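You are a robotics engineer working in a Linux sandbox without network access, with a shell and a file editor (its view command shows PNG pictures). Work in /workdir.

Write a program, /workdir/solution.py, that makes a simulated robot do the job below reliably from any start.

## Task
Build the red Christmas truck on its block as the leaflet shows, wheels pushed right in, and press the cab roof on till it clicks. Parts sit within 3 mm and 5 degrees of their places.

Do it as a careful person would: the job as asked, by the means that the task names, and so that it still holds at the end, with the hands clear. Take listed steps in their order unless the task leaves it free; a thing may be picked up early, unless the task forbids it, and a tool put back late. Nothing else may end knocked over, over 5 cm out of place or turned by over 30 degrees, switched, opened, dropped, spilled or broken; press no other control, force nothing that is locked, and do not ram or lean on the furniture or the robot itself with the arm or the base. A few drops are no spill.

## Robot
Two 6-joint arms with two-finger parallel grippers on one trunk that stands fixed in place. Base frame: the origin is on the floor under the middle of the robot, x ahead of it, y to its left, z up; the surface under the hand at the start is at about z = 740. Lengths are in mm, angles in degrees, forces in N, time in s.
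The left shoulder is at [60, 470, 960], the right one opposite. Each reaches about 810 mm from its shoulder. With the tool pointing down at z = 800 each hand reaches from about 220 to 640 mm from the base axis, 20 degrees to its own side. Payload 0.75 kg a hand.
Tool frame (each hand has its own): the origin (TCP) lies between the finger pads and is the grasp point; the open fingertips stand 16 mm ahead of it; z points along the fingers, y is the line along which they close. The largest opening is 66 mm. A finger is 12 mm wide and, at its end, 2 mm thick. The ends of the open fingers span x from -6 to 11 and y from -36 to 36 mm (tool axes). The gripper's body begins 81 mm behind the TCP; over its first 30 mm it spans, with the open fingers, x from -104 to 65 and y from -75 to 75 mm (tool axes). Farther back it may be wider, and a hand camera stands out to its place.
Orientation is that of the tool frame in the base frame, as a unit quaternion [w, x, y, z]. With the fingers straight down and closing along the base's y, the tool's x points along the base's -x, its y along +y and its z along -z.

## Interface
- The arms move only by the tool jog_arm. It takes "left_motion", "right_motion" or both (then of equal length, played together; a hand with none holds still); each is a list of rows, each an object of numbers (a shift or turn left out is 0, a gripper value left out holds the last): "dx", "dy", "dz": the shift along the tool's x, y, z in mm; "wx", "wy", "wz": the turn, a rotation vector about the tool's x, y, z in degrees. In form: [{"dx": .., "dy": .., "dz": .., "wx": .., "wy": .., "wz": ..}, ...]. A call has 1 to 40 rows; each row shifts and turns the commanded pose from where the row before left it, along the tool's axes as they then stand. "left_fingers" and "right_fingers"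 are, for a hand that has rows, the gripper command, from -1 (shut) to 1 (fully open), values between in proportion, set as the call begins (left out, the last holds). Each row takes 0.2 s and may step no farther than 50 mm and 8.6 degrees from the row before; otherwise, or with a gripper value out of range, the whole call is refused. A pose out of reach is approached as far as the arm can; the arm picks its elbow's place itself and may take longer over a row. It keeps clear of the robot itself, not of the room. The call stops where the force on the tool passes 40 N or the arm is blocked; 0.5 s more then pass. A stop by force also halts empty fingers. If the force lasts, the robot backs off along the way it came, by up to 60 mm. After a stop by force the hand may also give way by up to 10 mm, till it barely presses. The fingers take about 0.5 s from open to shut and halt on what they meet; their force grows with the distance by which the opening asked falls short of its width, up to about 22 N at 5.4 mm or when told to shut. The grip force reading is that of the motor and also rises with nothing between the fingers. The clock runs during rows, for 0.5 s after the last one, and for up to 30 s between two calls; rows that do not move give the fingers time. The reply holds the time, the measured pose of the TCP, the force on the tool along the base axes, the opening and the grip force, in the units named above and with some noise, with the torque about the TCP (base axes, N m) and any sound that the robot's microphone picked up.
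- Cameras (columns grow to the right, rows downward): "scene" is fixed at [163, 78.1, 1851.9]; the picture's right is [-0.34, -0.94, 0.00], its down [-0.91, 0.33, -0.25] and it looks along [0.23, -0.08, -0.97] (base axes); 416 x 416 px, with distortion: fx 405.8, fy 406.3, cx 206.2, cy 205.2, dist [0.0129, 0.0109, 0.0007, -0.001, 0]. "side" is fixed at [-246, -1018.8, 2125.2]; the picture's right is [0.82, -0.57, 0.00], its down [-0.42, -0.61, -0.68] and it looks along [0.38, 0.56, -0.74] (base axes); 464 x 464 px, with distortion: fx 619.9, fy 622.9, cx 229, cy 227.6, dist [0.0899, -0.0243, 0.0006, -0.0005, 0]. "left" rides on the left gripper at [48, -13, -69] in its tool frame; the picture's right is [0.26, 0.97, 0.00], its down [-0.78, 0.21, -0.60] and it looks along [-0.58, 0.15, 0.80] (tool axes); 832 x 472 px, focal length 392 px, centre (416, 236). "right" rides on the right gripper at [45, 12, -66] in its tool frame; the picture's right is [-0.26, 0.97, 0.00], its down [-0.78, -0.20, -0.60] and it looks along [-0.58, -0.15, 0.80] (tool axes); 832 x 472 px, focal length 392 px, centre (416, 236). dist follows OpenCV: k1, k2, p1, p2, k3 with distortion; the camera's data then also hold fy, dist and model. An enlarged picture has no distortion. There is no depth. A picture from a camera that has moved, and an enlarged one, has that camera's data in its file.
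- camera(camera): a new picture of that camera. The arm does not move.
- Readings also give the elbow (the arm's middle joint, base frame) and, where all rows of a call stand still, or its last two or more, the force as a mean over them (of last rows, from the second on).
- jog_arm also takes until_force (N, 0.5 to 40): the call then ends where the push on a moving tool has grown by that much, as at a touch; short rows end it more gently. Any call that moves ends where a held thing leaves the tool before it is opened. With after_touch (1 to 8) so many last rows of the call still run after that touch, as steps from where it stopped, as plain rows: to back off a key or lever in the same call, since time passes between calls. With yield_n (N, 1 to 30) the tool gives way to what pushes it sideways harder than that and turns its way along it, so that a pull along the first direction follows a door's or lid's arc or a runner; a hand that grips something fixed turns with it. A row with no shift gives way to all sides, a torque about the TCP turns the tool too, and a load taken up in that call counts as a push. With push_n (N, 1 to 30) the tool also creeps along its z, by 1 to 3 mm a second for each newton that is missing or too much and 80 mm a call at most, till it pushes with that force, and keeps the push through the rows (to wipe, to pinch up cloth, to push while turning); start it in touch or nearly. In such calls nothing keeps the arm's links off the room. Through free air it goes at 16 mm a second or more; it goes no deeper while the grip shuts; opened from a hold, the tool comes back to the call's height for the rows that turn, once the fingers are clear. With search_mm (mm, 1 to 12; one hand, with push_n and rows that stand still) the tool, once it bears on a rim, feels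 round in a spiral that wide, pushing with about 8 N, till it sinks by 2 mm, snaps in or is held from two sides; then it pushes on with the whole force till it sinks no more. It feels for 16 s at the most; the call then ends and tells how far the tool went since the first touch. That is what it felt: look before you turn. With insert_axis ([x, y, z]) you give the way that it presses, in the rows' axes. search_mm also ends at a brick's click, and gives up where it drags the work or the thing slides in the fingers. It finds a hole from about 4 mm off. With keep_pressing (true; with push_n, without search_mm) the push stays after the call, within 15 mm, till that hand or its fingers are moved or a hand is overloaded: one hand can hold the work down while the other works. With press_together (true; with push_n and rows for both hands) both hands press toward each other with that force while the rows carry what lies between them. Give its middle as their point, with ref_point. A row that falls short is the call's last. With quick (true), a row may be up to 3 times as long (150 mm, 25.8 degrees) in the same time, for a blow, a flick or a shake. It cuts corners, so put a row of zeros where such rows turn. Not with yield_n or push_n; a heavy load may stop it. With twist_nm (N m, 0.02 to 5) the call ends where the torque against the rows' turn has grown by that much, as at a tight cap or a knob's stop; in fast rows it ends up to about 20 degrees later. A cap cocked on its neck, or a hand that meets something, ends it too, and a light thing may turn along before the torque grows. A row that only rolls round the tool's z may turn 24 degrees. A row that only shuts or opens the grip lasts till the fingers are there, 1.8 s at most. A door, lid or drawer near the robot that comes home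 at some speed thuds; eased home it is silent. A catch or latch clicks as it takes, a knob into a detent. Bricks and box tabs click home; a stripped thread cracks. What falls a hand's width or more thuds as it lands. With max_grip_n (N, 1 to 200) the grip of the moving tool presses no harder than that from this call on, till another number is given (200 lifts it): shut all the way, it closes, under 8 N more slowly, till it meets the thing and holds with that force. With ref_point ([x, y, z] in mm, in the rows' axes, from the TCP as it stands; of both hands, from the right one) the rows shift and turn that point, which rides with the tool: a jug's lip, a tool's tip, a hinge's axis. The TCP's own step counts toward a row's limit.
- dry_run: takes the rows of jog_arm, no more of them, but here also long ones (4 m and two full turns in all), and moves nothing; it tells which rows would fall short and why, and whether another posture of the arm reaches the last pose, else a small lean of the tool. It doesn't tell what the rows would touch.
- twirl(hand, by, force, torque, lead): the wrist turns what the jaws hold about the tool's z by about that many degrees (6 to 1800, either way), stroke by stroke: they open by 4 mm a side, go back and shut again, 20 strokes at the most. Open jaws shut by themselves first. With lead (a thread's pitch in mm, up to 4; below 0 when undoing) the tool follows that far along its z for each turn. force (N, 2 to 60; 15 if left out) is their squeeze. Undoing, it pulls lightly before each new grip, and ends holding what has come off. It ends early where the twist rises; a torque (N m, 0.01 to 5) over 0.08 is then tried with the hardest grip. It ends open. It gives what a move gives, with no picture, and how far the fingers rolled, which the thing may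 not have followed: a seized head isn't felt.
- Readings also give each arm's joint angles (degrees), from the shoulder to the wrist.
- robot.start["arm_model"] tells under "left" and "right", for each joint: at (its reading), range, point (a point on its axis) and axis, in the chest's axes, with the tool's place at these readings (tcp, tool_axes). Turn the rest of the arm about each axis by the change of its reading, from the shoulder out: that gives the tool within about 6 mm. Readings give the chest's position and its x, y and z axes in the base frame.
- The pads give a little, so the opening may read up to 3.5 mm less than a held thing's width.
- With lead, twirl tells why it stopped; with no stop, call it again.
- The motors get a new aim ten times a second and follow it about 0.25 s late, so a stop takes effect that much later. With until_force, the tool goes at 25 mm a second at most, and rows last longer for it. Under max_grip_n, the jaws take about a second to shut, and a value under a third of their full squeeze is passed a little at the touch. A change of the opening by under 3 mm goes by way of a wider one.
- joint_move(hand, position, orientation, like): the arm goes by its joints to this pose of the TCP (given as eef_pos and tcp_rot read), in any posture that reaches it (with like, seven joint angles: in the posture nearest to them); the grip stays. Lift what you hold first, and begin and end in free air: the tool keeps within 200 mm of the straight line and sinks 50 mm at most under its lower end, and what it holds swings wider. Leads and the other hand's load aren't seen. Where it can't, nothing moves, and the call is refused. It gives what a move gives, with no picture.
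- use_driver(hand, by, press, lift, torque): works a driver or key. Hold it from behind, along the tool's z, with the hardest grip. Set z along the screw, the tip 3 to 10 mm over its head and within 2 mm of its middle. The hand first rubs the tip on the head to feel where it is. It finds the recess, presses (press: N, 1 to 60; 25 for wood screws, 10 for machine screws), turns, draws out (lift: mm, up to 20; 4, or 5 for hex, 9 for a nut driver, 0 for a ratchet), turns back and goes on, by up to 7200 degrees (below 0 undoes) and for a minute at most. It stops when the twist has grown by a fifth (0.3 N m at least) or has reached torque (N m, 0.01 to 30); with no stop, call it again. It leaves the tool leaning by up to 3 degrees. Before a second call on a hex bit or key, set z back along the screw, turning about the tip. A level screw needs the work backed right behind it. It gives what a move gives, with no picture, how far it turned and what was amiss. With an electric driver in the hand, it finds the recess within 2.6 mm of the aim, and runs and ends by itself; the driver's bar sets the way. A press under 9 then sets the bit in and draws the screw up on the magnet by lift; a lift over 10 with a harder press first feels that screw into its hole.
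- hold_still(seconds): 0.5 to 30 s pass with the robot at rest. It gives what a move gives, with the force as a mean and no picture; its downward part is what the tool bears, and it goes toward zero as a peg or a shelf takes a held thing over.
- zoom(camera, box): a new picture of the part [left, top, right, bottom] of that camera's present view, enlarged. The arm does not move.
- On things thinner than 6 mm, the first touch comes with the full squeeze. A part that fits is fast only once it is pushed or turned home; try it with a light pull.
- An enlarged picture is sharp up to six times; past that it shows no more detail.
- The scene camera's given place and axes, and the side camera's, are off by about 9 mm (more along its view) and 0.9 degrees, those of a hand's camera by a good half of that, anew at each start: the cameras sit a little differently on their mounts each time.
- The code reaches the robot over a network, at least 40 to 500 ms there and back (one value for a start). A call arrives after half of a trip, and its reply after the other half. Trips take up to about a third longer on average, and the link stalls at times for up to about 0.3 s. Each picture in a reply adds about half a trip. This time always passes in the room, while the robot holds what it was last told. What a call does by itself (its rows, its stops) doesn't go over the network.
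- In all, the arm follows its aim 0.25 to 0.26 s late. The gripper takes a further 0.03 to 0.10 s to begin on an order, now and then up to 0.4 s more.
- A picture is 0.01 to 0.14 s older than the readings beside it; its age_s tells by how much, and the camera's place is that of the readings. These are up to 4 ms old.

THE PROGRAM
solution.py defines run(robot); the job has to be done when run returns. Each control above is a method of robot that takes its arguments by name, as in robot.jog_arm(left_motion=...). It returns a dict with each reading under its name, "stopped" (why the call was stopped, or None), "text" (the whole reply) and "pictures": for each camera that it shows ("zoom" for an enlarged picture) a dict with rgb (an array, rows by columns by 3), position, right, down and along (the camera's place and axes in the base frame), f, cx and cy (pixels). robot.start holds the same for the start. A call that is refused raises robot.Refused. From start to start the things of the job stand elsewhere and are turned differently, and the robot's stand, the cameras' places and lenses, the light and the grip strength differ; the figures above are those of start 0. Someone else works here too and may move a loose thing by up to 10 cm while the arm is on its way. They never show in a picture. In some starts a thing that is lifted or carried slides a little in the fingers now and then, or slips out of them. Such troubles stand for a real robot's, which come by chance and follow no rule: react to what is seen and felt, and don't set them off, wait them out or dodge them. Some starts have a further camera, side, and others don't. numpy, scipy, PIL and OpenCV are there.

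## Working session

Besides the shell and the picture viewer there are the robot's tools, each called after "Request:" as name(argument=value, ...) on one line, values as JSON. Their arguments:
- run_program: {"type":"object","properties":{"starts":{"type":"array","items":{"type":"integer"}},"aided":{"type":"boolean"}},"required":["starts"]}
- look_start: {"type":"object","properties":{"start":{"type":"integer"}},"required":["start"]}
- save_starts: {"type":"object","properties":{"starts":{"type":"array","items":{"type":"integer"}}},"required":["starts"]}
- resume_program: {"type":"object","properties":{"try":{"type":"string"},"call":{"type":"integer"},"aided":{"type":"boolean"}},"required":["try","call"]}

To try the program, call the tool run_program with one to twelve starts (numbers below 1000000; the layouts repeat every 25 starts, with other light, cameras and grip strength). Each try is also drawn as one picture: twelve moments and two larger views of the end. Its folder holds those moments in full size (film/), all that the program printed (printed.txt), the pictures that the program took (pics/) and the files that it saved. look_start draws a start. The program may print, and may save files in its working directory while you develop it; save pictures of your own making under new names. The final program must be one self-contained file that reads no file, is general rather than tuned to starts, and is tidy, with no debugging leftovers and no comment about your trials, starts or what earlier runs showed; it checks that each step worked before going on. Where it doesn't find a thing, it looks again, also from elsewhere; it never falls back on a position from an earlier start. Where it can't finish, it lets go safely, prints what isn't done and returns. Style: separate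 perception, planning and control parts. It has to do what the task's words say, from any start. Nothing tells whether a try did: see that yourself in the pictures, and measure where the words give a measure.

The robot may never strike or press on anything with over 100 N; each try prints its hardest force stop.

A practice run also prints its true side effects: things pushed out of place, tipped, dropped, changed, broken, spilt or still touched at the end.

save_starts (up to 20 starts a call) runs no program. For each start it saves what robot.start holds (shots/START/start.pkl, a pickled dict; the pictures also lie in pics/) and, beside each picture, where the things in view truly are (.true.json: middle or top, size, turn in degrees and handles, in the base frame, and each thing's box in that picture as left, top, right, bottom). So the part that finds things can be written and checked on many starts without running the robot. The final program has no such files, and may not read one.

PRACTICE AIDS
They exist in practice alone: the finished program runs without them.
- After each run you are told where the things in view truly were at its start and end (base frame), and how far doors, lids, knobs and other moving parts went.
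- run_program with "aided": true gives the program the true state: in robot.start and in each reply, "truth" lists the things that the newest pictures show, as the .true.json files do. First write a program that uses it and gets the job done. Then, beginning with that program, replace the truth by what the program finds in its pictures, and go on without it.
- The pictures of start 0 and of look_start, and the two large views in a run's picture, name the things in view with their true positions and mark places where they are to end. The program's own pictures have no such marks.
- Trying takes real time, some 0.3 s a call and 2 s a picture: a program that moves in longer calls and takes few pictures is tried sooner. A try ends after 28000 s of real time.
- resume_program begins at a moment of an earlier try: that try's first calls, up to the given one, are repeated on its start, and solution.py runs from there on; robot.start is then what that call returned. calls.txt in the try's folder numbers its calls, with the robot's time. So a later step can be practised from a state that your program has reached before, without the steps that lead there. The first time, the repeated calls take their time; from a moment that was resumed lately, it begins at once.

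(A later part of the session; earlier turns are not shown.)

```bash
cd /workdir && cat src/30_vision.py src/35_world.py src/42_eyes.py
```

```text
# ======================================================================================
# Perception: fitting the shapes to pictures
# ======================================================================================

OPPONENT = np.array([(0.25, 0.35, 0.15), (1.6, -1.6, 0), (0, 1.5, -1.5)], np.float32)


def tone(rgb):
    """Log brightness and two log colour ratios; their differences ignore exposure and cast."""
    return np.log(rgb + np.float32(12)) @ OPPONENT.T


def shaded(material, normal):
    return COLOURS[material] * np.interp(normal[:, 2], (-1, 0, 0.7, 1), (0.4, 0.62, 0.93, 1))[:, None]


def sample(image, pixels, mode=cv2.INTER_LINEAR):
    """The image's values at a 2-d array of pixels."""
    return cv2.remap(image, np.asarray(pixels, np.float32), None, mode,
                     borderMode=cv2.BORDER_REPLICATE)


def camera_pose(picture):
    axes = np.stack([picture["right"], picture["down"], picture["along"]], 1)
    return pose(picture["position"], squared_up(axes))


class View:
    """A picture without distortion, and the frame of the camera that took it."""

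    def __init__(self, picture, camera):
        self.camera = camera
        self.rgb = picture["rgb"]
        self.focal = np.array([picture["f"], picture.get("fy", picture["f"])])
        self.centre = np.array([picture["cx"], picture["cy"]]) - 0.5
        self.size = np.array(self.rgb.shape[1::-1])

    def project(self, points):
        seen = apply(inv(self.camera.pose), points)
        depth = np.maximum(seen[..., 2], 1e-3)
        return self.centre + self.focal * seen[..., :2] / depth[..., None], depth

    def rays(self, pixels):
        flat = (pixels - self.centre) / self.focal
        return unit(np.c_[flat, np.ones(len(flat))]) @ self.camera.pose[:3, :3].T

    def inside(self, pixels, margin=3):
        return np.all((pixels > margin) & (pixels < self.size - 1 - margin), -1)

    def tones(self, blur, shrink=1):
        image = self.rgb
        if shrink > 1:
            image = cv2.resize(image, None, fx=1 / shrink, fy=1 / shrink,
                               interpolation=cv2.INTER_AREA)
        return tone(cv2.GaussianBlur(image.astype(np.float32), (0, 0), blur / shrink))


class Outline:
    """The edge points of one body that a view should show, and the contrast due at each."""

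    def __init__(self, view, body, scenery, most, spacing=3.0):
        self.view, self.body = view, body
        where, eye = body.pose, view.camera.pose[:3, 3]
        rows = body.shape.edges
        sight = unit(apply(inv(where), eye) - rows[:, :3])
        f1, f2 = np.sum(sight * rows[:, 6:9], 1), np.sum(sight * rows[:, 9:12], 1)
        rows = rows[(f1 * f2 < 0) | ((rows[:, 12] > 0) & (np.minimum(f1, f2) > 0.08))]
        pixels, depth = view.project(apply(where, rows[:, :3]))
        rows = rows[view.inside(pixels) & (depth > 15)]
        self.points, self.tangents = rows[:, :3], rows[:, 3:6]
        if not len(rows):
            return
        self.update()
        run = np.cumsum(np.minimum(rows[:, 13] * self.stretch, 3 * spacing))
        self.keep(np.diff(run // max(spacing, run[-1] / most), prepend=0) > 0)
        count = len(self.points)
        side = 2.0 * self.normals
        depth, material, normal, owner = (
            value.reshape((3, count) + value.shape[1:]) for value in cast(scenery, eye, view.rays(
                np.vstack([self.pixels, self.pixels - side, self.pixels + side]))))
        distance = norm(apply(where, self.points) - eye, axis=1)
        self.sides = [tone(shaded(material[k], normal[k])) for k in (1, 2)]
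        self.contrast = self.sides[1] - self.sides[0]
        self.materials = material[1:].T
        alike = ((material[1] == material[2]) & (np.sum(normal[1] * normal[2], 1) > 0.8)
                 & (np.abs(depth[1] - depth[2]) < 6))
        shown = (depth[0] > distance - 1.5) & ~alike
        if body.shape.solids[0].material != ROBOT:
            shown &= np.all(material != ROBOT, 0)
        self.contrast, self.materials = self.contrast[shown], self.materials[shown]
        self.sides = [side[shown] for side in self.sides]
        self.keep(shown)

    def __len__(self):
        return len(self.points)

    def keep(self, which):
        self.points, self.tangents = self.points[which], self.tangents[which]
        self.update()

    def update(self):
        where = self.body.pose
        self.pixels, self.depth = self.view.project(apply(where, self.points))
        along = self.view.project(apply(where, self.points + 0.1 * self.tangents))[0] - self.pixels
        self.stretch = 10 * norm(along, axis=1)
        self.normals = unit(along[:, ::-1] * (1, -1))

    def jacobian(self, frames):
        """How each pixel moves with a twist of each frame: points x 2 x 6 frames."""
        camera = self.view.camera.pose
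        points = apply(self.body.pose, self.points)
        flat = (self.pixels - self.view.centre) / self.view.focal
        by_world = (camera[:3, :2].T - flat[:, :, None] * camera[:3, 2]) * (
            self.view.focal / self.depth[:, None])[:, :, None]
        out = np.zeros((len(points), 2, 6 * len(frames)))
        for k, frame in enumerate(frames):
            sign = int(self.body.rides_on(frame)) - int(self.view.camera.rides_on(frame))
            if sign:
                where = frame.pose
                by_shift = sign * by_world @ where[:3, :3]
                out[:, :, 6 * k:6 * k + 3] = by_shift
                out[:, :, 6 * k + 3:6 * k + 6] = RAD * np.cross(
                    apply(inv(where), points)[:, None], by_shift)
        return out

    def find_edges(self, reach):
        """Looks across the outline for the likeliest few edges at each point."""
        steps = np.arange(-reach - 3, reach + 4)
        along = self.normals[:, ::-1] * (1, -1)
        line = self.pixels[:, None] + steps[:, None] * self.normals[:, None]
        rgb = np.mean([sample(self.view.rgb, line + k * along[:, None]) for k in (-1.5, -0.5, 0.5, 1.5)],
                      0, dtype=np.float32)
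        tones = tone(rgb)
        slope = norm(rgb[:, 2:] - rgb[:, :-2], axis=-1)
        before, here, after = slope[:, 1:-3], slope[:, 2:-2], slope[:, 3:-1]
        step = tones[:, 5:-1] - tones[:, 1:-5]
        sharp = norm(tones[:, 4:-2] - tones[:, 2:-4], axis=-1)
        wide = norm(tones[:, 6:] - tones[:, :-6], axis=-1)
        size, due = norm(step, axis=-1), norm(self.contrast, axis=1)[:, None]
        agreement = np.sum(step * self.contrast[:, None], -1) / (size * due + 1e-6)
        trust = np.minimum(6 * due ** 2, 3) * np.all(self.materials != UNKNOWN, 1)[:, None]
        merit = (sharp ** 2 / (sharp ** 2 + (0.05 + 0.22 * due) ** 2) * np.exp(trust * (agreement - 1))
                 * np.clip(3.5 * sharp / (wide + 0.01) - 1, 0.1, 1)
                 * ((here >= before) & (here > after) & (here > 5)))
        offset = steps[3:-3] + 0.5 * (after - before) / np.maximum(2 * here - before - after, 1e-3)
        best = np.argsort(-merit, 1)[:, :3]
        self.merit = np.take_along_axis(merit, best, 1)
        offset = np.clip(np.take_along_axis(offset, best, 1), -99, 99)
        self.found = self.pixels[:, None] + offset[:, :, None] * self.normals[:, None]

    def residuals(self, width):
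        """Distance to the edge found at each point, and how much it is to be believed."""
        offset = np.sum((self.found - self.pixels[:, None]) * self.normals[:, None], -1)
        weight = self.merit * np.exp(-0.5 * (offset / width) ** 2)
        total = weight.sum(1)
        return (weight * offset).sum(1) / (total + 1e-9), total / (total + 0.15)


class Fit:
    """Moves some frames until the outlines of the bodies lie on the edges in the views.

    `free` maps each frame to its uncertainty: six deviations along its own axes, or a covariance.
    """

    def __init__(self, views, bodies, scenery, free):
        self.views, self.bodies, self.scenery = views, bodies, scenery
        self.frames = list(free)
        self.origins = [frame.local.copy() for frame in self.frames]
        self.prior = np.zeros((6 * len(free),) * 2)
        for k, spread in enumerate(free.values()):
            spread = np.asarray(spread, float)
            self.prior[6 * k:6 * k + 6, 6 * k:6 * k + 6] = (
                np.diag(spread ** 2) if spread.ndim == 1 else spread)
        self.covariance = self.prior
        self.outlines = []

    def trace(self, most):
        outlines = [Outline(view, body, self.scenery, most)
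                    for view in self.views for body in self.bodies]
        self.outlines = [outline for outline in outlines if len(outline)]
        return bool(self.outlines)

    def move(self, step):
        for frame, twist in zip(self.frames, step.reshape(-1, 6)):
            frame.local = twisted(frame.local, twist)
        for outline in self.outlines:
            outline.update()

    def moved(self):
        return np.concatenate([twist_between(origin, frame.local)
                               for origin, frame in zip(self.origins, self.frames)])

    def undo(self):
        for origin, frame in zip(self.origins, self.frames):
            frame.local = origin.copy()

    def search(self, tries=1200):
        """Coarse stage: draws poses from the uncertainty and closes in on the best."""
        if not self.trace(300):
            return self
        random = np.random.default_rng(0)
        root = np.linalg.cholesky(self.prior)
        moves = [(outline.jacobian(self.frames) @ root).astype(np.float32) for outline in self.outlines]
        spread = np.sqrt(np.median(np.concatenate([np.sum(m ** 2, (1, 2)) for m in moves])) / 2)
        width = np.clip(spread / 2.5, 2, 10)
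        guesses = random.normal(size=(tries, len(root)))
        guesses[0] = 0
        metric = sum(np.einsum("nik,nil->kl", m, m) for m in moves) / sum(len(m) for m in moves)
        while True:
            shrink = 2 if width > 2.5 else 1
            tones = {view: view.tones(0.6 * width, shrink) for view in {o.view for o in self.outlines}}
            jitter = np.linalg.cholesky(np.linalg.inv(metric / (0.6 * width) ** 2 + 6 * np.eye(len(root))))
            for _ in range(3):
                score = -0.6 * np.sum(guesses ** 2, 1)
                for outline, move in zip(self.outlines, moves):
                    pixels = outline.pixels.astype(np.float32) + (
                        guesses.astype(np.float32) @ move.reshape(-1, len(root)).T).reshape(len(guesses), -1, 2)
                    pixels = (pixels + 0.5) / shrink - 0.5
                    side = (outline.normals * width * 0.8 / shrink).astype(np.float32)
                    step = sample(tones[outline.view], pixels + side) - sample(tones[outline.view], pixels - side)
                    due = (0.7 * outline.contrast).astype(np.float32)
                    score += np.sum(2 * np.einsum("gnc,nc->gn", step, due) / (
                        np.einsum("gnc,gnc->gn", step, step) + np.sum(due ** 2, 1) + 0.03), 1)
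                best = guesses[np.argsort(-score)[:12]]
                guesses = np.vstack([best, best[:4].mean(0), np.repeat(best, np.arange(26, 2, -2), 0)
                                     + random.normal(size=(180, len(root))) @ jitter.T])
            if width <= 2:
                break
            width = max(2, width / 1.8)
        self.move(root @ best[0])
        return self

    def refine(self, reaches=(6, 3), most=700):
        """Fine stage: weighted least squares on the distances to the edges nearby."""
        stiffness = np.linalg.inv(self.prior)
        for reach in reaches:
            if not self.trace(most):
                break
            rows = []
            for outline in self.outlines:
                outline.find_edges(reach)
                rows.append(np.einsum("ni,nik->nk", outline.normals, outline.jacobian(self.frames)))
            rows = np.vstack(rows)
            for width in np.geomspace(0.6 * reach, 0.9, 6):
                error, weight = np.hstack([o.residuals(width) for o in self.outlines])
                weight = weight / (2.0 + width ** 2)
                self.covariance = np.linalg.inv(stiffness + (rows.T * weight) @ rows)
                self.move(self.covariance @ (rows.T @ (weight * error) - stiffness @ self.moved()))
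        return self

    def support(self, *bodies):
        """The share of these bodies' outline that lies on edges, and the number of its points."""
        weights = [o.residuals(1.0)[1] for o in self.outlines if o.body in (bodies or self.bodies)]
        if not weights:
            return 0.0, 0
        weights = np.concatenate(weights)
        return float(weights.mean()), len(weights)


# ======================================================================================
# Perception: what is known of the arms and the bench
# ======================================================================================

class ArmModel:
    """Where the tool truly is, in the board's frame, for the joint angles that the motors read.

    The errors are a twist of the base, a twist of the tool and the offsets of the four middle
    joints. They are learnt from every picture in which the hand's camera finds the board.
    """

    SPREAD = np.array([14, 14, 16, 0.7, 0.7, 1.3, 2, 2, 2, 0.7, 0.7, 2.5, 0.8, 0.8, 3, 1.8])
    SCATTER = np.diag([0.35, 0.35, 0.35, 0.12, 0.12, 0.12]) ** 2

    def __init__(self, chain, base):
        self.chain, self.base = chain, base
        self.errors = np.zeros(len(self.SPREAD))
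        self.covariance = np.diag(self.SPREAD ** 2)
        self.sightings = []
        self.trim = np.eye(4)

    def start_over(self, motion):
        """Moves the base, and keeps of what was learnt only the present estimate."""
        self.base = motion @ self.terms(self.errors)[0]
        self.errors[:6] = 0
        self.covariance, self.sightings = np.diag(self.SPREAD ** 2) / 16, []

    def terms(self, errors):
        return (twisted(np.eye(4), errors[:6]) @ self.base, twisted(np.eye(4), errors[6:12]),
                np.r_[0, errors[12:], 0])

    def _forward(self, joints, errors):
        base, tool, offsets = self.terms(errors)
        return base @ self.chain.forward(joints + offsets) @ tool

    def forward(self, joints):
        return self._forward(joints, self.errors) @ self.trim

    def inverse(self, where):
        base, tool, offsets = self.terms(self.errors)
        joints, spare = self.chain.inverse(inv(base) @ where @ inv(tool @ self.trim))
        joints = joints - offsets
        return joints, np.minimum(spare, self.chain.spare(joints))

    def elbow_and_wrist(self, joints):
        base, _, offsets = self.terms(self.errors)
        return [apply(base, point) for point in self.chain.elbow_and_wrist(joints + offsets)]

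    @property
    def shoulder(self):
        return apply(self.terms(self.errors)[0], self.chain.shoulder)

    def _slopes(self, joints):
        here = self._forward(joints, self.errors)
        return np.stack([twist_between(here, self._forward(joints, self.errors + 0.01 * step)) / 0.01
                         for step in np.eye(len(self.errors))], -1)

    def uncertainty(self, joints):
        slopes = self._slopes(joints)
        return slopes @ self.covariance @ slopes.T + self.SCATTER

    def learn(self, joints, seen, information):
        weight = information @ np.linalg.inv(np.eye(6) + self.SCATTER @ information)
        self.sightings.append((joints, seen, weight))
        all_joints, all_seen, weights = (np.array(column) for column in zip(*self.sightings))
        for _ in range(3):
            slopes = self._slopes(all_joints)
            miss = twist_between(self._forward(all_joints, self.errors), all_seen)
            surprise = np.einsum("ni,nij,nj->n", miss, weights, miss)
            pull = np.einsum("nik,nij,n->nkj", slopes, weights, 1 / (1 + surprise / (20 + 3 * np.median(surprise))))
            self.covariance = np.linalg.inv(np.diag(self.SPREAD ** -2) + np.einsum("nkj,njl->kl", pull, slopes))
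            self.errors = self.errors + self.covariance @ (
                np.einsum("nkj,nj->k", pull, miss) - self.errors / self.SPREAD ** 2)
        self.trim = inv(self._forward(joints, self.errors)) @ seen


def tool_reading(reply, side):
    turning = Rotation.from_quat(np.roll(reply[f"{side}_tcp_rot"], -1))
    return pose(reply[f"{side}_eef_pos"], turning.as_matrix())


class Hand:
    """The state of one arm, with the bodies by which it hides things from the cameras."""

    def __init__(self, side, start):
        self.side = side
        self.sign = 1 if side == "left" else -1
        chest = pose(start["chest position"], squared_up(np.array(start["chest axes"]).T))
        self.chain = Chain(start["arm_model"][side], chest)
        self.model = ArmModel(self.chain, np.eye(4))
        self.given_mount = inv(tool_reading(start, side)) @ camera_pose(start["pictures"][side])
        self.tool = Frame()
        self.camera = Frame(self.given_mount, self.tool)
        self.gripper = Body("gripper", gripper_shape(-13 * self.sign), parent=self.tool)
        self.fingers = [Body("finger", finger_shape(s, 0.6), parent=self.tool) for s in (1, -1)]
        self.links = [Body("link", link_shape(length, 50)) for length in (self.chain.upper, self.chain.fore)]
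        self.bodies = [*self.fingers, self.gripper, *self.links]
        self.joints = self.opening = self.held = None
        self.take(start)

    def take(self, reply):
        self.opening = reply[f"{self.side}_grip_width"]
        for finger, sign in zip(self.fingers, (1, -1)):
            finger.local = pose(sign * self.opening / 2 * Y)
        self.place(tool_reading(reply, self.side))

    def place(self, reading):
        self.joints = self.chain.inverse(reading)[0]
        self.tool.pose = self.model.forward(self.joints)
        points = [self.model.shoulder, *self.model.elbow_and_wrist(self.joints)]
        for link, a, b in zip(self.links, points, points[1:]):
            link.pose = pose(a, swing(Z, unit(b - a)))


def spread_about(centre, axes, deviations):
    """Covariance of a body's twist from deviations along and about some axes through a point of it."""
    lever = np.cross(centre, axes.T).T * RAD
    root = np.block([[axes, lever], [0 * axes, axes]]) * deviations
    return root @ root.T


class Movable(Body):
    """A body that may move, with the covariance of its pose and how well it matched when last seen."""

    def __init__(self, name, shape, where):
        super().__init__(name, shape, where)
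        self.spread = np.zeros((6, 6))
        self.match = None
        self.loosen(0.2, 0.05, 0.05, 0.1)

    def loosen(self, across, up, tip, swivel):
        self.spread = self.spread + spread_about(self.shape.middle, self.pose[:3, :3].T,
                                                 (across, across, up, tip, tip, swivel))

    @property
    def doubt(self):
        """By about how far a point of it may be off."""
        return np.sqrt(np.diag(self.spread) @ np.repeat((1, (self.shape.radius * RAD) ** 2), 3) / 2)


class Part(Movable):
    def __init__(self, kind, where):
        super().__init__(kind.name, kind.shape, where)
        self.kind = kind
        self.seat = None
        self.failed_grips = []

    def relabel(self, twin):
        """Turns its axes in a way that leaves the part the same."""
        back = np.kron(np.eye(2), twin[:3, :3].T)
        self.local, self.spread = self.local @ twin, back @ self.spread @ back.T

    def loosen_in_grip(self, shift, lean):
        pads = inv(self.local) @ pose(PAD)
        self.spread = self.spread + spread_about(pads[:3, 3], pads[:3, :3],
                                                 (shift, shift, shift, 0.7 * lean, lean, 0.4 * lean))


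class World:
    """Everything on the bench, in the frame of the board."""

    def __init__(self, start):
        self.table = Body("table", table_shape())
        self.board = Body("board", board_shape())
        self.chassis = Movable("chassis", chassis_shape(), pose(DECK * Z))
        self.divider = Body("divider", divider_shape(), pose((-15, -348, -9)))
        self.leaflet = Body("leaflet", leaflet_shape(), pose((340, 0, -9)))
        self.seats = truck_seats(self.chassis)
        self.hands = [Hand(side, start) for side in ("left", "right")]
        self.scene_camera = Frame()
        self.parts = []
        self.needs_survey = True

    def seat_part(self, seat, part):
        part.attach(seat.parent)
        seat.part, part.seat, seat.presses = part, seat, 0
        for other in self.seats:
            if other.on is seat:
                other.parent, other.local = part, other.on_host

    def unseat(self, part):
        if part.seat:
            part.seat.part, part.seat.is_done, part.seat = None, False, None
        part.attach(None)

    def forget(self, part):
        self.unseat(part)
        self.parts.remove(part)
        self.needs_survey = True

    def shift_board(self, motion):
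        """The board has moved like this, so all that isn't on it moves the other way."""
        for body in (self.table, self.divider, self.leaflet, self.scene_camera):
            body.local = inv(motion) @ body.local
        for part in self.loose:
            if np.any(np.abs(part.middle[:2]) > self.board.shape.high[:2]):
                part.local = inv(motion) @ part.local
            part.loosen(3, 1, 2, 3)
        for hand in self.hands:
            hand.model.start_over(inv(motion))
            hand.place(hand.chain.forward(hand.joints))

    @property
    def loose(self):
        return [part for part in self.parts if part.parent is None]

    def jostle_truck(self):
        """After a touch the chassis may have shifted between its fences, and the parts on it."""
        self.chassis.loosen(1.2, 0, 0, 1.3)
        for part in self.parts:
            if part.seat:
                part.loosen(0.3, 0, 0, 0.2)

    @property
    def things(self):
        return [self.table, self.board, self.divider, self.leaflet, self.chassis, *self.parts]

    @property
    def scenery(self):
        return self.things + [body for hand in self.hands for body in hand.bodies]


class Eyes:
    """Keeps the world up to date from the pictures of the hands' cameras."""

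    GOOD_MATCH, FEWEST_POINTS = 0.42, 20

    def __init__(self, robot, world):
        self.robot, self.world = robot, world

    def find_mount(self, hand, picture):
        """Finds how the camera sits on the hand, from where the fingers show in its picture."""
        tool = Frame()
        camera = Frame(hand.given_mount, tool)
        fingers = [Body("finger", finger_shape(side), pose(side * hand.opening / 2 * Y))
                   for side in (1, -1)]
        for finger in fingers:
            finger.shape.keep_edges(finger.shape.edges[:, 2] > -35)
        fit = Fit([View(picture, camera)], fingers, fingers, {tool: (4, 3, 5, 0.3, 0.3, 0.3)})
        fit.search().refine((10, 6, 3, 3))
        hand.camera.local = camera.pose

    def look(self, hand, subject=None):
        """Fits the hand and the things near it to a new picture. Tells whether the subject showed."""
        world, model = self.world, hand.model
        picture = self.robot.camera(camera=hand.side)["pictures"][hand.side]
        model.trim = np.eye(4)
        hand.place(camera_pose(picture) @ inv(hand.given_mount))
        views = [View(picture, hand.camera)]
        spread = 2 * model.uncertainty(hand.joints)
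        self._find_hand(views, hand, spread)
        near = [world.chassis] + [part for part in world.parts if part.seat or part is subject
                                  or norm((part.middle - hand.tool.pose[:3, 3])[:2]) < 150]
        near = [body for body in near if self._find(views, body, body is subject)]
        self.fit = fit = Fit(views, [world.board, *near], world.scenery,
                             {hand.tool: spread, **{body: body.spread for body in near}})
        fit.refine((6, 3))
        for k, body in enumerate(near, 1):
            body.match = fit.support(body)[0]
            if body.match > self.GOOD_MATCH:
                body.spread = fit.covariance[6 * k:6 * k + 6, 6 * k:6 * k + 6]
            more = 1 if body.match > self.GOOD_MATCH else 4
            body.loosen(*more * np.array((0.2, 0.01, 0.01, 0.1) if body is world.chassis else [0.2] * 4))
        world.chassis.local = pose((*world.chassis.local[:2, 3], DECK), rot(rotvec(world.chassis.local) * Z))
        model.learn(hand.joints, hand.tool.pose, np.linalg.inv(fit.covariance[:6, :6]) - np.linalg.inv(spread))
        return subject in near and subject.match > self.GOOD_MATCH

    def _find_hand(self, views, hand, spread):
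        world = self.world
        marks = [world.board] + [body for body in (world.chassis, *world.parts) if body is not hand.held]
        if np.trace(spread[:3, :3]) > 4:
            Fit(views, marks, world.scenery, {hand.tool: spread}).search(1500 if hand.model.sightings else 6000)
            Fit(views, marks, world.scenery, {hand.tool: 0.2 * spread}).search().refine()
        Fit(views, [world.board], world.scenery, {hand.tool: spread}).refine((6,), most=400)

    def _find(self, views, body, persist):
        """Tells whether a body is in view; one whose place is in doubt is brought onto its edges."""
        scenery = self.world.scenery
        riders = [other for other in self.world.things if other.rides_on(body)]
        body.match = None
        if sum(len(Outline(views[0], rider, scenery, 100)) for rider in riders) < self.FEWEST_POINTS:
            return False
        if body.doubt < 0.8 and not persist:
            return True
        body.match, found = 0, None
        for wider in (1, 8, 50)[:3 if persist else 1]:
            fit = Fit(views, riders, scenery, {body: wider * body.spread})
            searched = wider > 1 or body.doubt >= 0.8
            if searched:
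                fit.search(500 if wider == 1 else 2500)
            match = fit.refine((6, 3), most=300).support()[0]
            if match > body.match + 0.04:
                body.match, found = match, searched and (body.local, wider * body.spread)
            fit.undo()
            if body.match > 0.62:
                break
        if found and body.match > self.GOOD_MATCH:
            body.local, body.spread = found
        return body.match > self.GOOD_MATCH
```

```bash
cd /workdir && cat src/50_planning.py
```

```text
# ======================================================================================
# Planning
# ======================================================================================

NEVER = 1e3
PICK_PLAY, RELEASE_PLAY = 11.0, 6.0
TALLEST_LOOSE = 112
STAND_OFF = 45
ATTITUDES = np.array([turn(heading * Z) @ turn((180 - tilt) * Y) @ turn(roll * Z)
                      for tilt in range(0, 61, 10) for heading in range(0, 360 if tilt else 1, 20)
                      for roll in range(0, 360, 30)])


def apply_all(poses, points):
    return points @ np.swapaxes(poses[..., :3, :3], -1, -2) + poses[..., None, :3, 3]


def cloud(shape, step):
    return np.vstack([shape.skin(step)[0], shape.edges[::max(1, round(step / EDGE_STEP)), :3],
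                      shape.corners])


class Relief:
    """The height of what stands on the bench, in cells of 1 mm, grown by several margins."""

    CORNER, CELLS = np.array([-330, -620]), (900, 1300)
    MARGINS = np.array([0, 1, 2, 3, 5, 8, 12, 18])
    FINE = 8

    def __init__(self, bodies):
        self.height = np.full(self.CELLS, -9, np.float32)
        for body in bodies:
            for solid in body.shape.bulk:
                if solid.material != TABLE:
                    self._paint(solid, body.pose)
        grown, self.layers = np.round(self.height * self.FINE).astype(np.int16), []
        for margin in range(self.MARGINS[-1] + 1):
            if margin in self.MARGINS:
                self.layers.append(grown.ravel())
            kernel = cv2.getStructuringElement((cv2.MORPH_CROSS, cv2.MORPH_RECT)[margin % 2], (3, 3))
            grown = np.maximum(grown + self.FINE, cv2.dilate(grown, kernel) + self.FINE * (margin % 2))

    def _paint(self, solid, where):
        corners = apply(where, solid.corners)
        flat = corners[:, :2] - self.CORNER
        low = np.clip(np.floor(flat.min(0)).astype(int), 0, self.CELLS)
        high = np.clip(np.ceil(flat.max(0)).astype(int) + 1, 0, self.CELLS)
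        x, y = np.ogrid[low[0]:high[0], low[1]:high[1]]
        x, y = x + self.CORNER[0], y + self.CORNER[1]
        top = np.full(high - low, corners[:, 2].max())
        for a, b, c, d in solid.planes @ inv(where):
            if c > 0.05:
                top = np.minimum(top, -(a * x + b * y + d) / c)
        for a, b, d in ConvexHull(corners[:, :2]).equations:
            top[a * x + b * y + d > 0] = -99
        window = self.height[low[0]:high[0], low[1]:high[1]]
        np.maximum(window, top, out=window)

    def _cells(self, points):
        cell = np.clip(np.rint(points[..., :2] - self.CORNER), 0, np.subtract(self.CELLS, 1)).astype(int)
        return cell[..., 0] * self.CELLS[1] + cell[..., 1]

    def under(self, points):
        return self.height.ravel()[self._cells(points)]

    def clearance(self, clouds):
        """For each cloud of points the widest margin that it keeps, or -1."""
        cells, z = self._cells(clouds), clouds[..., 2] * self.FINE
        near = np.nonzero(z < self.layers[-1][cells])
        rows, cells, z = near[0], cells[near], z[near]
        out = np.full(len(clouds), self.MARGINS[-1])
        for layer, less in zip(self.layers[::-1], [*self.MARGINS[-2::-1], -1]):
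            near = z < layer[cells]
            rows, cells, z = rows[near], cells[near], z[near]
            out[rows] = less
        return out


class Planner:
    """Chooses grips and ways for one hand."""

    def __init__(self, hand):
        self.hand = hand
        self.finger = finger_shape(1)
        fine, coarse = cloud(self.finger, 3), cloud(self.finger, 7)
        self.tip_cloud = fine[fine[:, 2] > 0]
        self.finger_cloud = np.vstack([self.tip_cloud, coarse[coarse[:, 2] <= 0]])
        self.body_cloud = cloud(hand.gripper.shape, 12)
        self._holds = {}

    def fingers(self, points, openings):
        one = points + np.multiply.outer(openings, Y / 2)[..., None, :]
        return np.concatenate([one, one * (1, -1, 1)], -2)

    def room(self, relief, tools, opening, load=None):
        """Clearance of the whole gripper, and of what it carries, at these tool poses."""
        points = [self.fingers(self.finger_cloud, opening), self.body_cloud]
        if load is not None:
            points.append(apply(load.local, cloud(load.shape, 6)))
        return relief.clearance(apply_all(np.asarray(tools), np.vstack(points)))

    def holds(self, kind, row):
        """Whether only the pads touch the part in this grip."""
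        if (kind, row) not in self._holds:
            points = apply(inv(kind.grips[row, 0]), kind.shape.edges[:, :3])
            beside = np.c_[points[:, 0], np.abs(points[:, 1]) - kind.widths[row] / 2 - 1.5, points[:, 2]]
            self._holds[kind, row] = (self.finger.distance(beside).min() > 0
                                      and self.hand.gripper.shape.distance(points).min() > 3)
        return self._holds[kind, row]

    def posture_cost(self, tools):
        """How awkward these tool poses are for the arm and for its camera."""
        cost = np.full(tools.shape[:-2], NEVER)
        chosen = tools[..., 2, 2] < -0.25
        tools = tools[chosen]
        joints, spare = self.hand.model.inverse(tools)
        gaze = angle(tools[:, :3, :3] @ self.hand.camera.local[:3, 2], -Z)
        cost[chosen] = (np.interp(spare, (0.5, 3, 8, 20), (20, 8, 3, 0), left=NEVER)
                        + (angle(tools[:, :3, 2], -Z) / 40) ** 2 + (np.maximum(gaze - 40, 0) / 25) ** 2
                        + 6 * np.abs(tools[:, 2, 1]) + np.maximum(np.abs(joints[:, 3]) - 100, 0) / 10)
        return cost

    def room_cost(self, relief, tools, widths, play):
        """How tight it is for the gripper at these tool poses, and just above them."""
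        fingers = np.concatenate([self.fingers(self.tip_cloud, widths), self.fingers(
            self.finger_cloud, np.minimum(widths + play, WIDEST))], -2)
        body = apply_all(tools, self.body_cloud)
        elbow, wrist = self.hand.model.elbow_and_wrist(self.hand.model.inverse(tools)[0])
        forearm = wrist[:, None] + np.linspace(0, 0.6, 12)[:, None] * (elbow - wrist)[:, None] - 55 * Z
        off_board = (np.abs(body[..., 1]) > 345) & (body[..., 2] < 40)
        above = self.hand.model.inverse(pose(50 * Z) @ tools)[1]
        return (np.interp(relief.clearance(apply_all(tools, fingers)), (0, 1, 2, 3, 5), (25, 8, 3, 1, 0), left=NEVER)
                + np.interp(relief.clearance(np.concatenate([body, forearm], 1)), (1, 2, 3, 5, 8, 12),
                            (25, 14, 9, 4, 1.5, 0), left=NEVER)
                + 10 * off_board.any(1) + NEVER * (above < 0))

    def way_out(self, relief, tool, opening, part):
        """The direction in which the open hand best backs off from a part, or comes to it."""
        steps = np.array([3, 6, 10, 16, 24, 34, STAND_OFF])
        fingers = self.fingers(self.finger_cloud[self.finger_cloud[:, 2] > -30], opening)
        best, best_score = Z, -np.inf
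        for rise, aside in itertools.product((0, 0.3, 0.6, 1), (0, -12, 12, -25, 25)):
            way = unit(rise * Z - (1 - rise) * tool[:3, :3] @ rot(aside * X)[:, 2])
            tools = np.array([pose(way * step) @ tool for step in steps])
            to_part = part.shape.distance(apply_all(inv(part.pose) @ tools, fingers).reshape(-1, 3))
            score = (np.min(self.room(relief, tools, opening) - steps / 12, initial=3)
                     + np.min(to_part, initial=4) - rise - abs(aside) / 30
                     - NEVER * (self.hand.model.inverse(tools)[1].min() < 0))
            if score > best_score:
                best, best_score = way, score
        return best

    def way_in(self, relief, tool):
        """The nearest offset from this pose at which the hand and its load have room all round."""
        offsets = np.array([(x, y, z) for z in range(10, 130, 10) for x in (0, -7, 7) for y in (0, -7, 7)])
        tools = np.array([pose(offset) @ tool for offset in offsets])
        room = self.room(relief, tools, self.hand.opening, self.hand.held)
        return offsets[np.argmin(norm(offsets, axis=1) + 30 * np.maximum(5 - room, 0)
                                 + NEVER * (self.hand.model.inverse(tools)[1] < 0))]

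    def best_of(self, relief, tools, opening, costs=0.0, play=0.0):
        """The index of the easiest of these tool poses, or None."""
        costs = costs + self.posture_cost(tools)
        chosen = np.argsort(costs)[:150]
        chosen = chosen[costs[chosen] < NEVER]
        if not len(chosen):
            return None
        costs = costs[chosen] + self.room_cost(relief, tools[chosen], np.full(len(chosen), opening), play)
        return chosen[costs.argmin()] if costs.min() < NEVER else None

    def best_goal(self, relief, goals):
        """The easiest of these poses for the part as it is held, or None."""
        part = self.hand.held
        if not goals:
            return None
        places, costs = (np.array(column) for column in zip(*goals))
        twins = part.kind.twins
        tools = (places[:, None] @ np.linalg.inv(part.local @ twins)).reshape(-1, 4, 4)
        best = self.best_of(relief, tools, self.hand.opening, np.repeat(costs, len(twins)), RELEASE_PLAY - 2)
        if best is None:
            return None
        part.relabel(twins[best % len(twins)])
        return places[best // len(twins)]

    def pointing(self, relief, point, target, axis, wish, opening):
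        """An easy pose that has a point of the tool at the target and an axis of it about as wished."""
        tools = pose(target) @ ATTITUDES @ pose(-point)
        best = self.best_of(relief, tools, opening, (angle(tools[:, :3, :3] @ axis, wish) / 12) ** 2
                            + np.abs(self.hand.model.inverse(tools)[0][:, 5] - self.hand.joints[5]) / 90)
        return None if best is None else tools[best]

    def _ladder(self, joints):
        """Postures each a rung higher: straight up, or from the shoulder where that is out of reach."""
        model, rungs = self.hand.model, [joints]
        while model.forward(rungs[-1])[2, 3] < 420 and len(rungs) < 30:
            higher, spare = model.inverse(pose(20 * Z) @ model.forward(rungs[-1]))
            rungs.append(higher if spare > 2 else rungs[-1] - (0, 2, 0, 0, 0, 0))
        return np.array(rungs), model.forward(np.array(rungs))[:, 2, 3]

    def route(self, relief, goal, opening):
        """Postures that lead up, across and down to the goal, clear of everything."""
        hand = self.hand
        (up, up_heights), (down, down_heights) = self._ladder(hand.joints), self._ladder(goal)
        ends = hand.model.forward(np.array([hand.joints, goal]))
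        distance, turning = gap(*ends)
        far = distance > 70 or turning > 30
        enough = 18 if far else min(8, self.room(relief, ends, opening, hand.held).min())
        lowest = np.vstack([self.body_cloud, [16 * Z]] + (
            [apply(hand.held.local, hand.held.shape.corners)] if hand.held else []))
        for height in range(0, 420, 20):
            a, b = up[:np.searchsorted(up_heights, height) + 1], down[:np.searchsorted(down_heights, height) + 1]
            count = int(np.abs((b[-1] - a[-1]) * (1, 1, 1, 0.4, 0.4, 0.25)).max() / 1.5) + 2
            tools = hand.model.forward(np.linspace(a[-1], b[-1], count))
            if far and apply_all(tools, lowest)[..., 2].min() < TALLEST_LOOSE:
                continue
            if self.room(relief, tools, opening, hand.held).min() >= max(enough, 1):
                break
        return np.vstack([a, b[::-1]])


class Stance:
    """What each grip costs one hand while a part is at one pose. Tightness is worked out on demand."""

    def __init__(self, planner, relief, kind, where, cost, play, grips, lead_in=None):
        self.planner, self.relief, self.kind, self.where = planner, relief, kind, where
        self.play, self.grips, self.lead_in = play, grips, lead_in
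        self.by_twin = (planner.posture_cost(where @ grips) + cost).astype(np.float32)
        self.costs = self.by_twin.min(1)
        self.checked = self.costs >= NEVER

    def check(self, rows):
        rows = rows[~self.checked[rows]]
        row, twin = np.nonzero(self.by_twin[rows] < NEVER)
        row = rows[row]
        for k in range(0, len(row), 100):
            r, t = row[k:k + 100], twin[k:k + 100]
            tools = self.where @ self.grips[r, t]
            cost = self.planner.room_cost(self.relief, tools, self.kind.widths[r], self.play)
            if self.lead_in is not None:
                cost = np.maximum(cost, self.planner.room_cost(
                    self.relief, pose(self.lead_in) @ tools, self.kind.widths[r], self.play))
            self.by_twin[r, t] += cost
        self.costs[rows] = self.by_twin[rows].min(1) + [
            0 if self.planner.holds(self.kind, r) else NEVER for r in rows]
        self.checked[rows] = True

    def grip(self, row):
        return self.grips[row, self.by_twin[row].argmin()]


class Carry:
    """One pick and place: which hand, the grip on the part as it lies, and as it is put down."""

    def __init__(self, pick, place, row, cost):
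        self.hand = pick.planner.hand
        self.pick_grip, self.place_grip = pick.grip(row), place.grip(row)
        self.width, self.goal, self.cost = pick.kind.widths[row], place.where, cost


def cheapest_carries(picks, rests, places, legs):
    """The cheapest chain of so many carries. Each argument has a row of stances per pose, one per hand."""
    layers = [picks] + [rests] * (legs - 1) + [places]
    grip_costs = picks[0][0].kind.costs
    for _ in range(400):
        tables = [np.array([[stance.costs for stance in row] for row in layer]) for layer in layers]
        arriving = [tables[-1]]
        for table in tables[-2:0:-1]:
            onward = (table + arriving[0].min(0) + grip_costs).min((1, 2))
            arriving.insert(0, table + onward[:, None, None])
        carries, here, settled = [], 0, True
        for leg in range(legs):
            total = tables[leg][here] + arriving[leg].min(0) + grip_costs
            if total.min() >= NEVER:
                return None
            side, row = np.unravel_index(total.argmin(), total.shape)
            there = arriving[leg][:, side, row].argmin()
            pair = layers[leg][here][side], layers[leg + 1][there][side]
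            carries.append(Carry(*pair, row, total.min()))
            if not (pair[0].checked[row] and pair[1].checked[row]):
                settled = False
                both = pair[0].costs + pair[1].costs + grip_costs + NEVER * (pair[0].checked & pair[1].checked)
                rows = np.argsort(both)[:80 // pair[0].grips.shape[1] + 1]
                for stance in pair:
                    stance.check(rows[both[rows] < NEVER])
            here = there
        if settled:
            return carries
    return None


def rest_poses(kind, relief):
    """Poses in which the part may be put down on free spots of the board, with their costs."""
    free = cv2.distanceTransform((np.abs(relief.height) < 0.5).astype(np.uint8), cv2.DIST_L2, 5)
    spots = []
    for _ in range(10):
        cell = np.unravel_index(free.argmax(), free.shape)
        spots.append(np.r_[cell + relief.CORNER, 0])
        cv2.circle(free, (int(cell[1]), int(cell[0])), 55, 0, -1)
    points, out = cloud(kind.shape, 5), []
    for up, cost in kind.rests:
        sweep = 360 // len(kind.twins) if abs(up @ kind.axis) > 0.9 else 360
        for spot, yaw in itertools.product(spots, range(0, sweep, 30)):
            where = pose(spot, rot(yaw * Z) @ swing(up, Z)) @ pose(-kind.shape.middle)
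            where[2, 3] -= apply(where, points)[:, 2].min()
            footprint = apply(where, points) * (1, 1, 0) + 5.5 * Z
            if relief.under(footprint).min() > -1 and relief.clearance(footprint[None])[0] >= 5:
                out.append((where, cost))
    return out


def entries(seat):
    """Poses in which a part may be let go in its seat, with their costs.

    Where the fingers have no room or the arm no reach, a part need only be a little way in, and
    a thin one may lean. It slides the rest of the way, or is pressed home.
    """
    shape = seat.kind.shape
    out = [(pose(-seat.way * short) @ seat.pose, 0.7 * short)
           for short in (0, 2, 4, 7) if short <= seat.depth - 5]
    if seat.kind in (BED_SIDE, RAIL, TAILGATE):
        along = Y if seat.kind is TAILGATE else X
        pivot = pose((shape.low[2] + 2.5) * Z)
        for lean, pitch in itertools.product((-8, -4, 0, 4, 8), (-2, 0, 2)):
            tipped = pivot @ turn(lean * along + pitch * np.cross(Z, along)) @ inv(pivot)
            out.append((out[3][0] @ tipped, 5 + abs(lean) + 3 * abs(pitch)))
    return out


def plan_carries(planners, relief, part, goals, lead_in=None):
    """The cost of bringing a part to one of the goals, and the carries that it takes.

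    If one grip won't do, the part is put down on the board in between.
    """
    kind = part.kind

    def stances(poses, *more):
        return [[Stance(planner, relief, kind, where, cost, *more) for planner in planners]
                for where, cost in poses]

    take_costs = kind.take_costs
    for failed in part.failed_grips:
        apart = twist_between(failed, kind.takes.reshape(-1, 4, 4)).reshape(*kind.takes.shape[:2], 6)
        take_costs = take_costs + 6 * np.exp(-np.sum((apart / 20) ** 2, -1))
    picks = stances([(part.pose, take_costs)], PICK_PLAY, kind.takes)
    places = stances(goals, RELEASE_PLAY, kind.grips, lead_in)
    plans, rests = [(NEVER, [])], None
    for legs in (1, 2, 3) if places else ():
        if any(cost < 14 * legs for cost, _ in plans):
            break
        if legs == 2:
            rests = stances(rest_poses(kind, relief), PICK_PLAY, kind.grips)
        carries = cheapest_carries(picks, rests, places, legs) if legs == 1 or rests else None
        if carries:
            plans.append((carries[0].cost + 8 * (legs - 1), carries))
    return min(plans, key=lambda plan: plan[0])


def plan_to_seat(planners, things, part, seat):
    relief = Relief([body for body in things if body is not part])
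    lead_in = None
    if seat.kind is WHEEL:
        lead_in = -seat.way * (seat.depth + 6)
        tyre = cloud(WHEEL.shape, 5)
        tyre = apply(seat.pose, tyre[tyre[:, 1] < 0])
        if relief.clearance(np.array([tyre + share * lead_in for share in (0.3, 0.65, 1)])).min() < 2:
            return NEVER, []
    return plan_carries(planners, relief, part, entries(seat), lead_in)


def next_carry(planners, world, seat):
    """The part to move next for this seat, its carry, and whether that ends in the seat.

    A loose part that is in the way is first put aside. Returns None if nothing helps.
    """
    spot = seat.pose[:3, 3]
    options = []
    for part in sorted((part for part in world.loose if part.kind is seat.kind),
                       key=lambda part: norm(part.middle - spot * (1, 4, 1))):
        cost, carries = plan_to_seat(planners, world.things, part, seat)
        options.append((cost + 12 * len(options), part, carries, len(carries) == 1))
        if cost < 16:
            break
    cost, wanted = min(options, key=lambda option: option[0])[:2]
    for other in world.loose if cost > 30 else ():
        if other is wanted or min(norm(other.middle - spot), norm(other.middle - wanted.middle)) > 150:
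            continue
        things = [body for body in world.things if body is not other]
        then = plan_to_seat(planners, things, wanted, seat)[0]
        if then < min(cost - 12, NEVER):
            relief = Relief(things)
            away = [(where, extra) for where, extra in rest_poses(other.kind, relief)
                    if min(norm(where[:3, 3] - spot), norm(where[:3, 3] - wanted.middle)) > 120
                    and abs(where[1, 3]) > 115 and where[2, 2] > 0.9]
            first, carries = plan_carries(planners, relief, other, away)
            options.append((first + 8 + then, other, carries, False))
    cost, part, carries, is_last = min(options, key=lambda option: option[0])
    return (part, carries[0], is_last) if cost < NEVER else None
```

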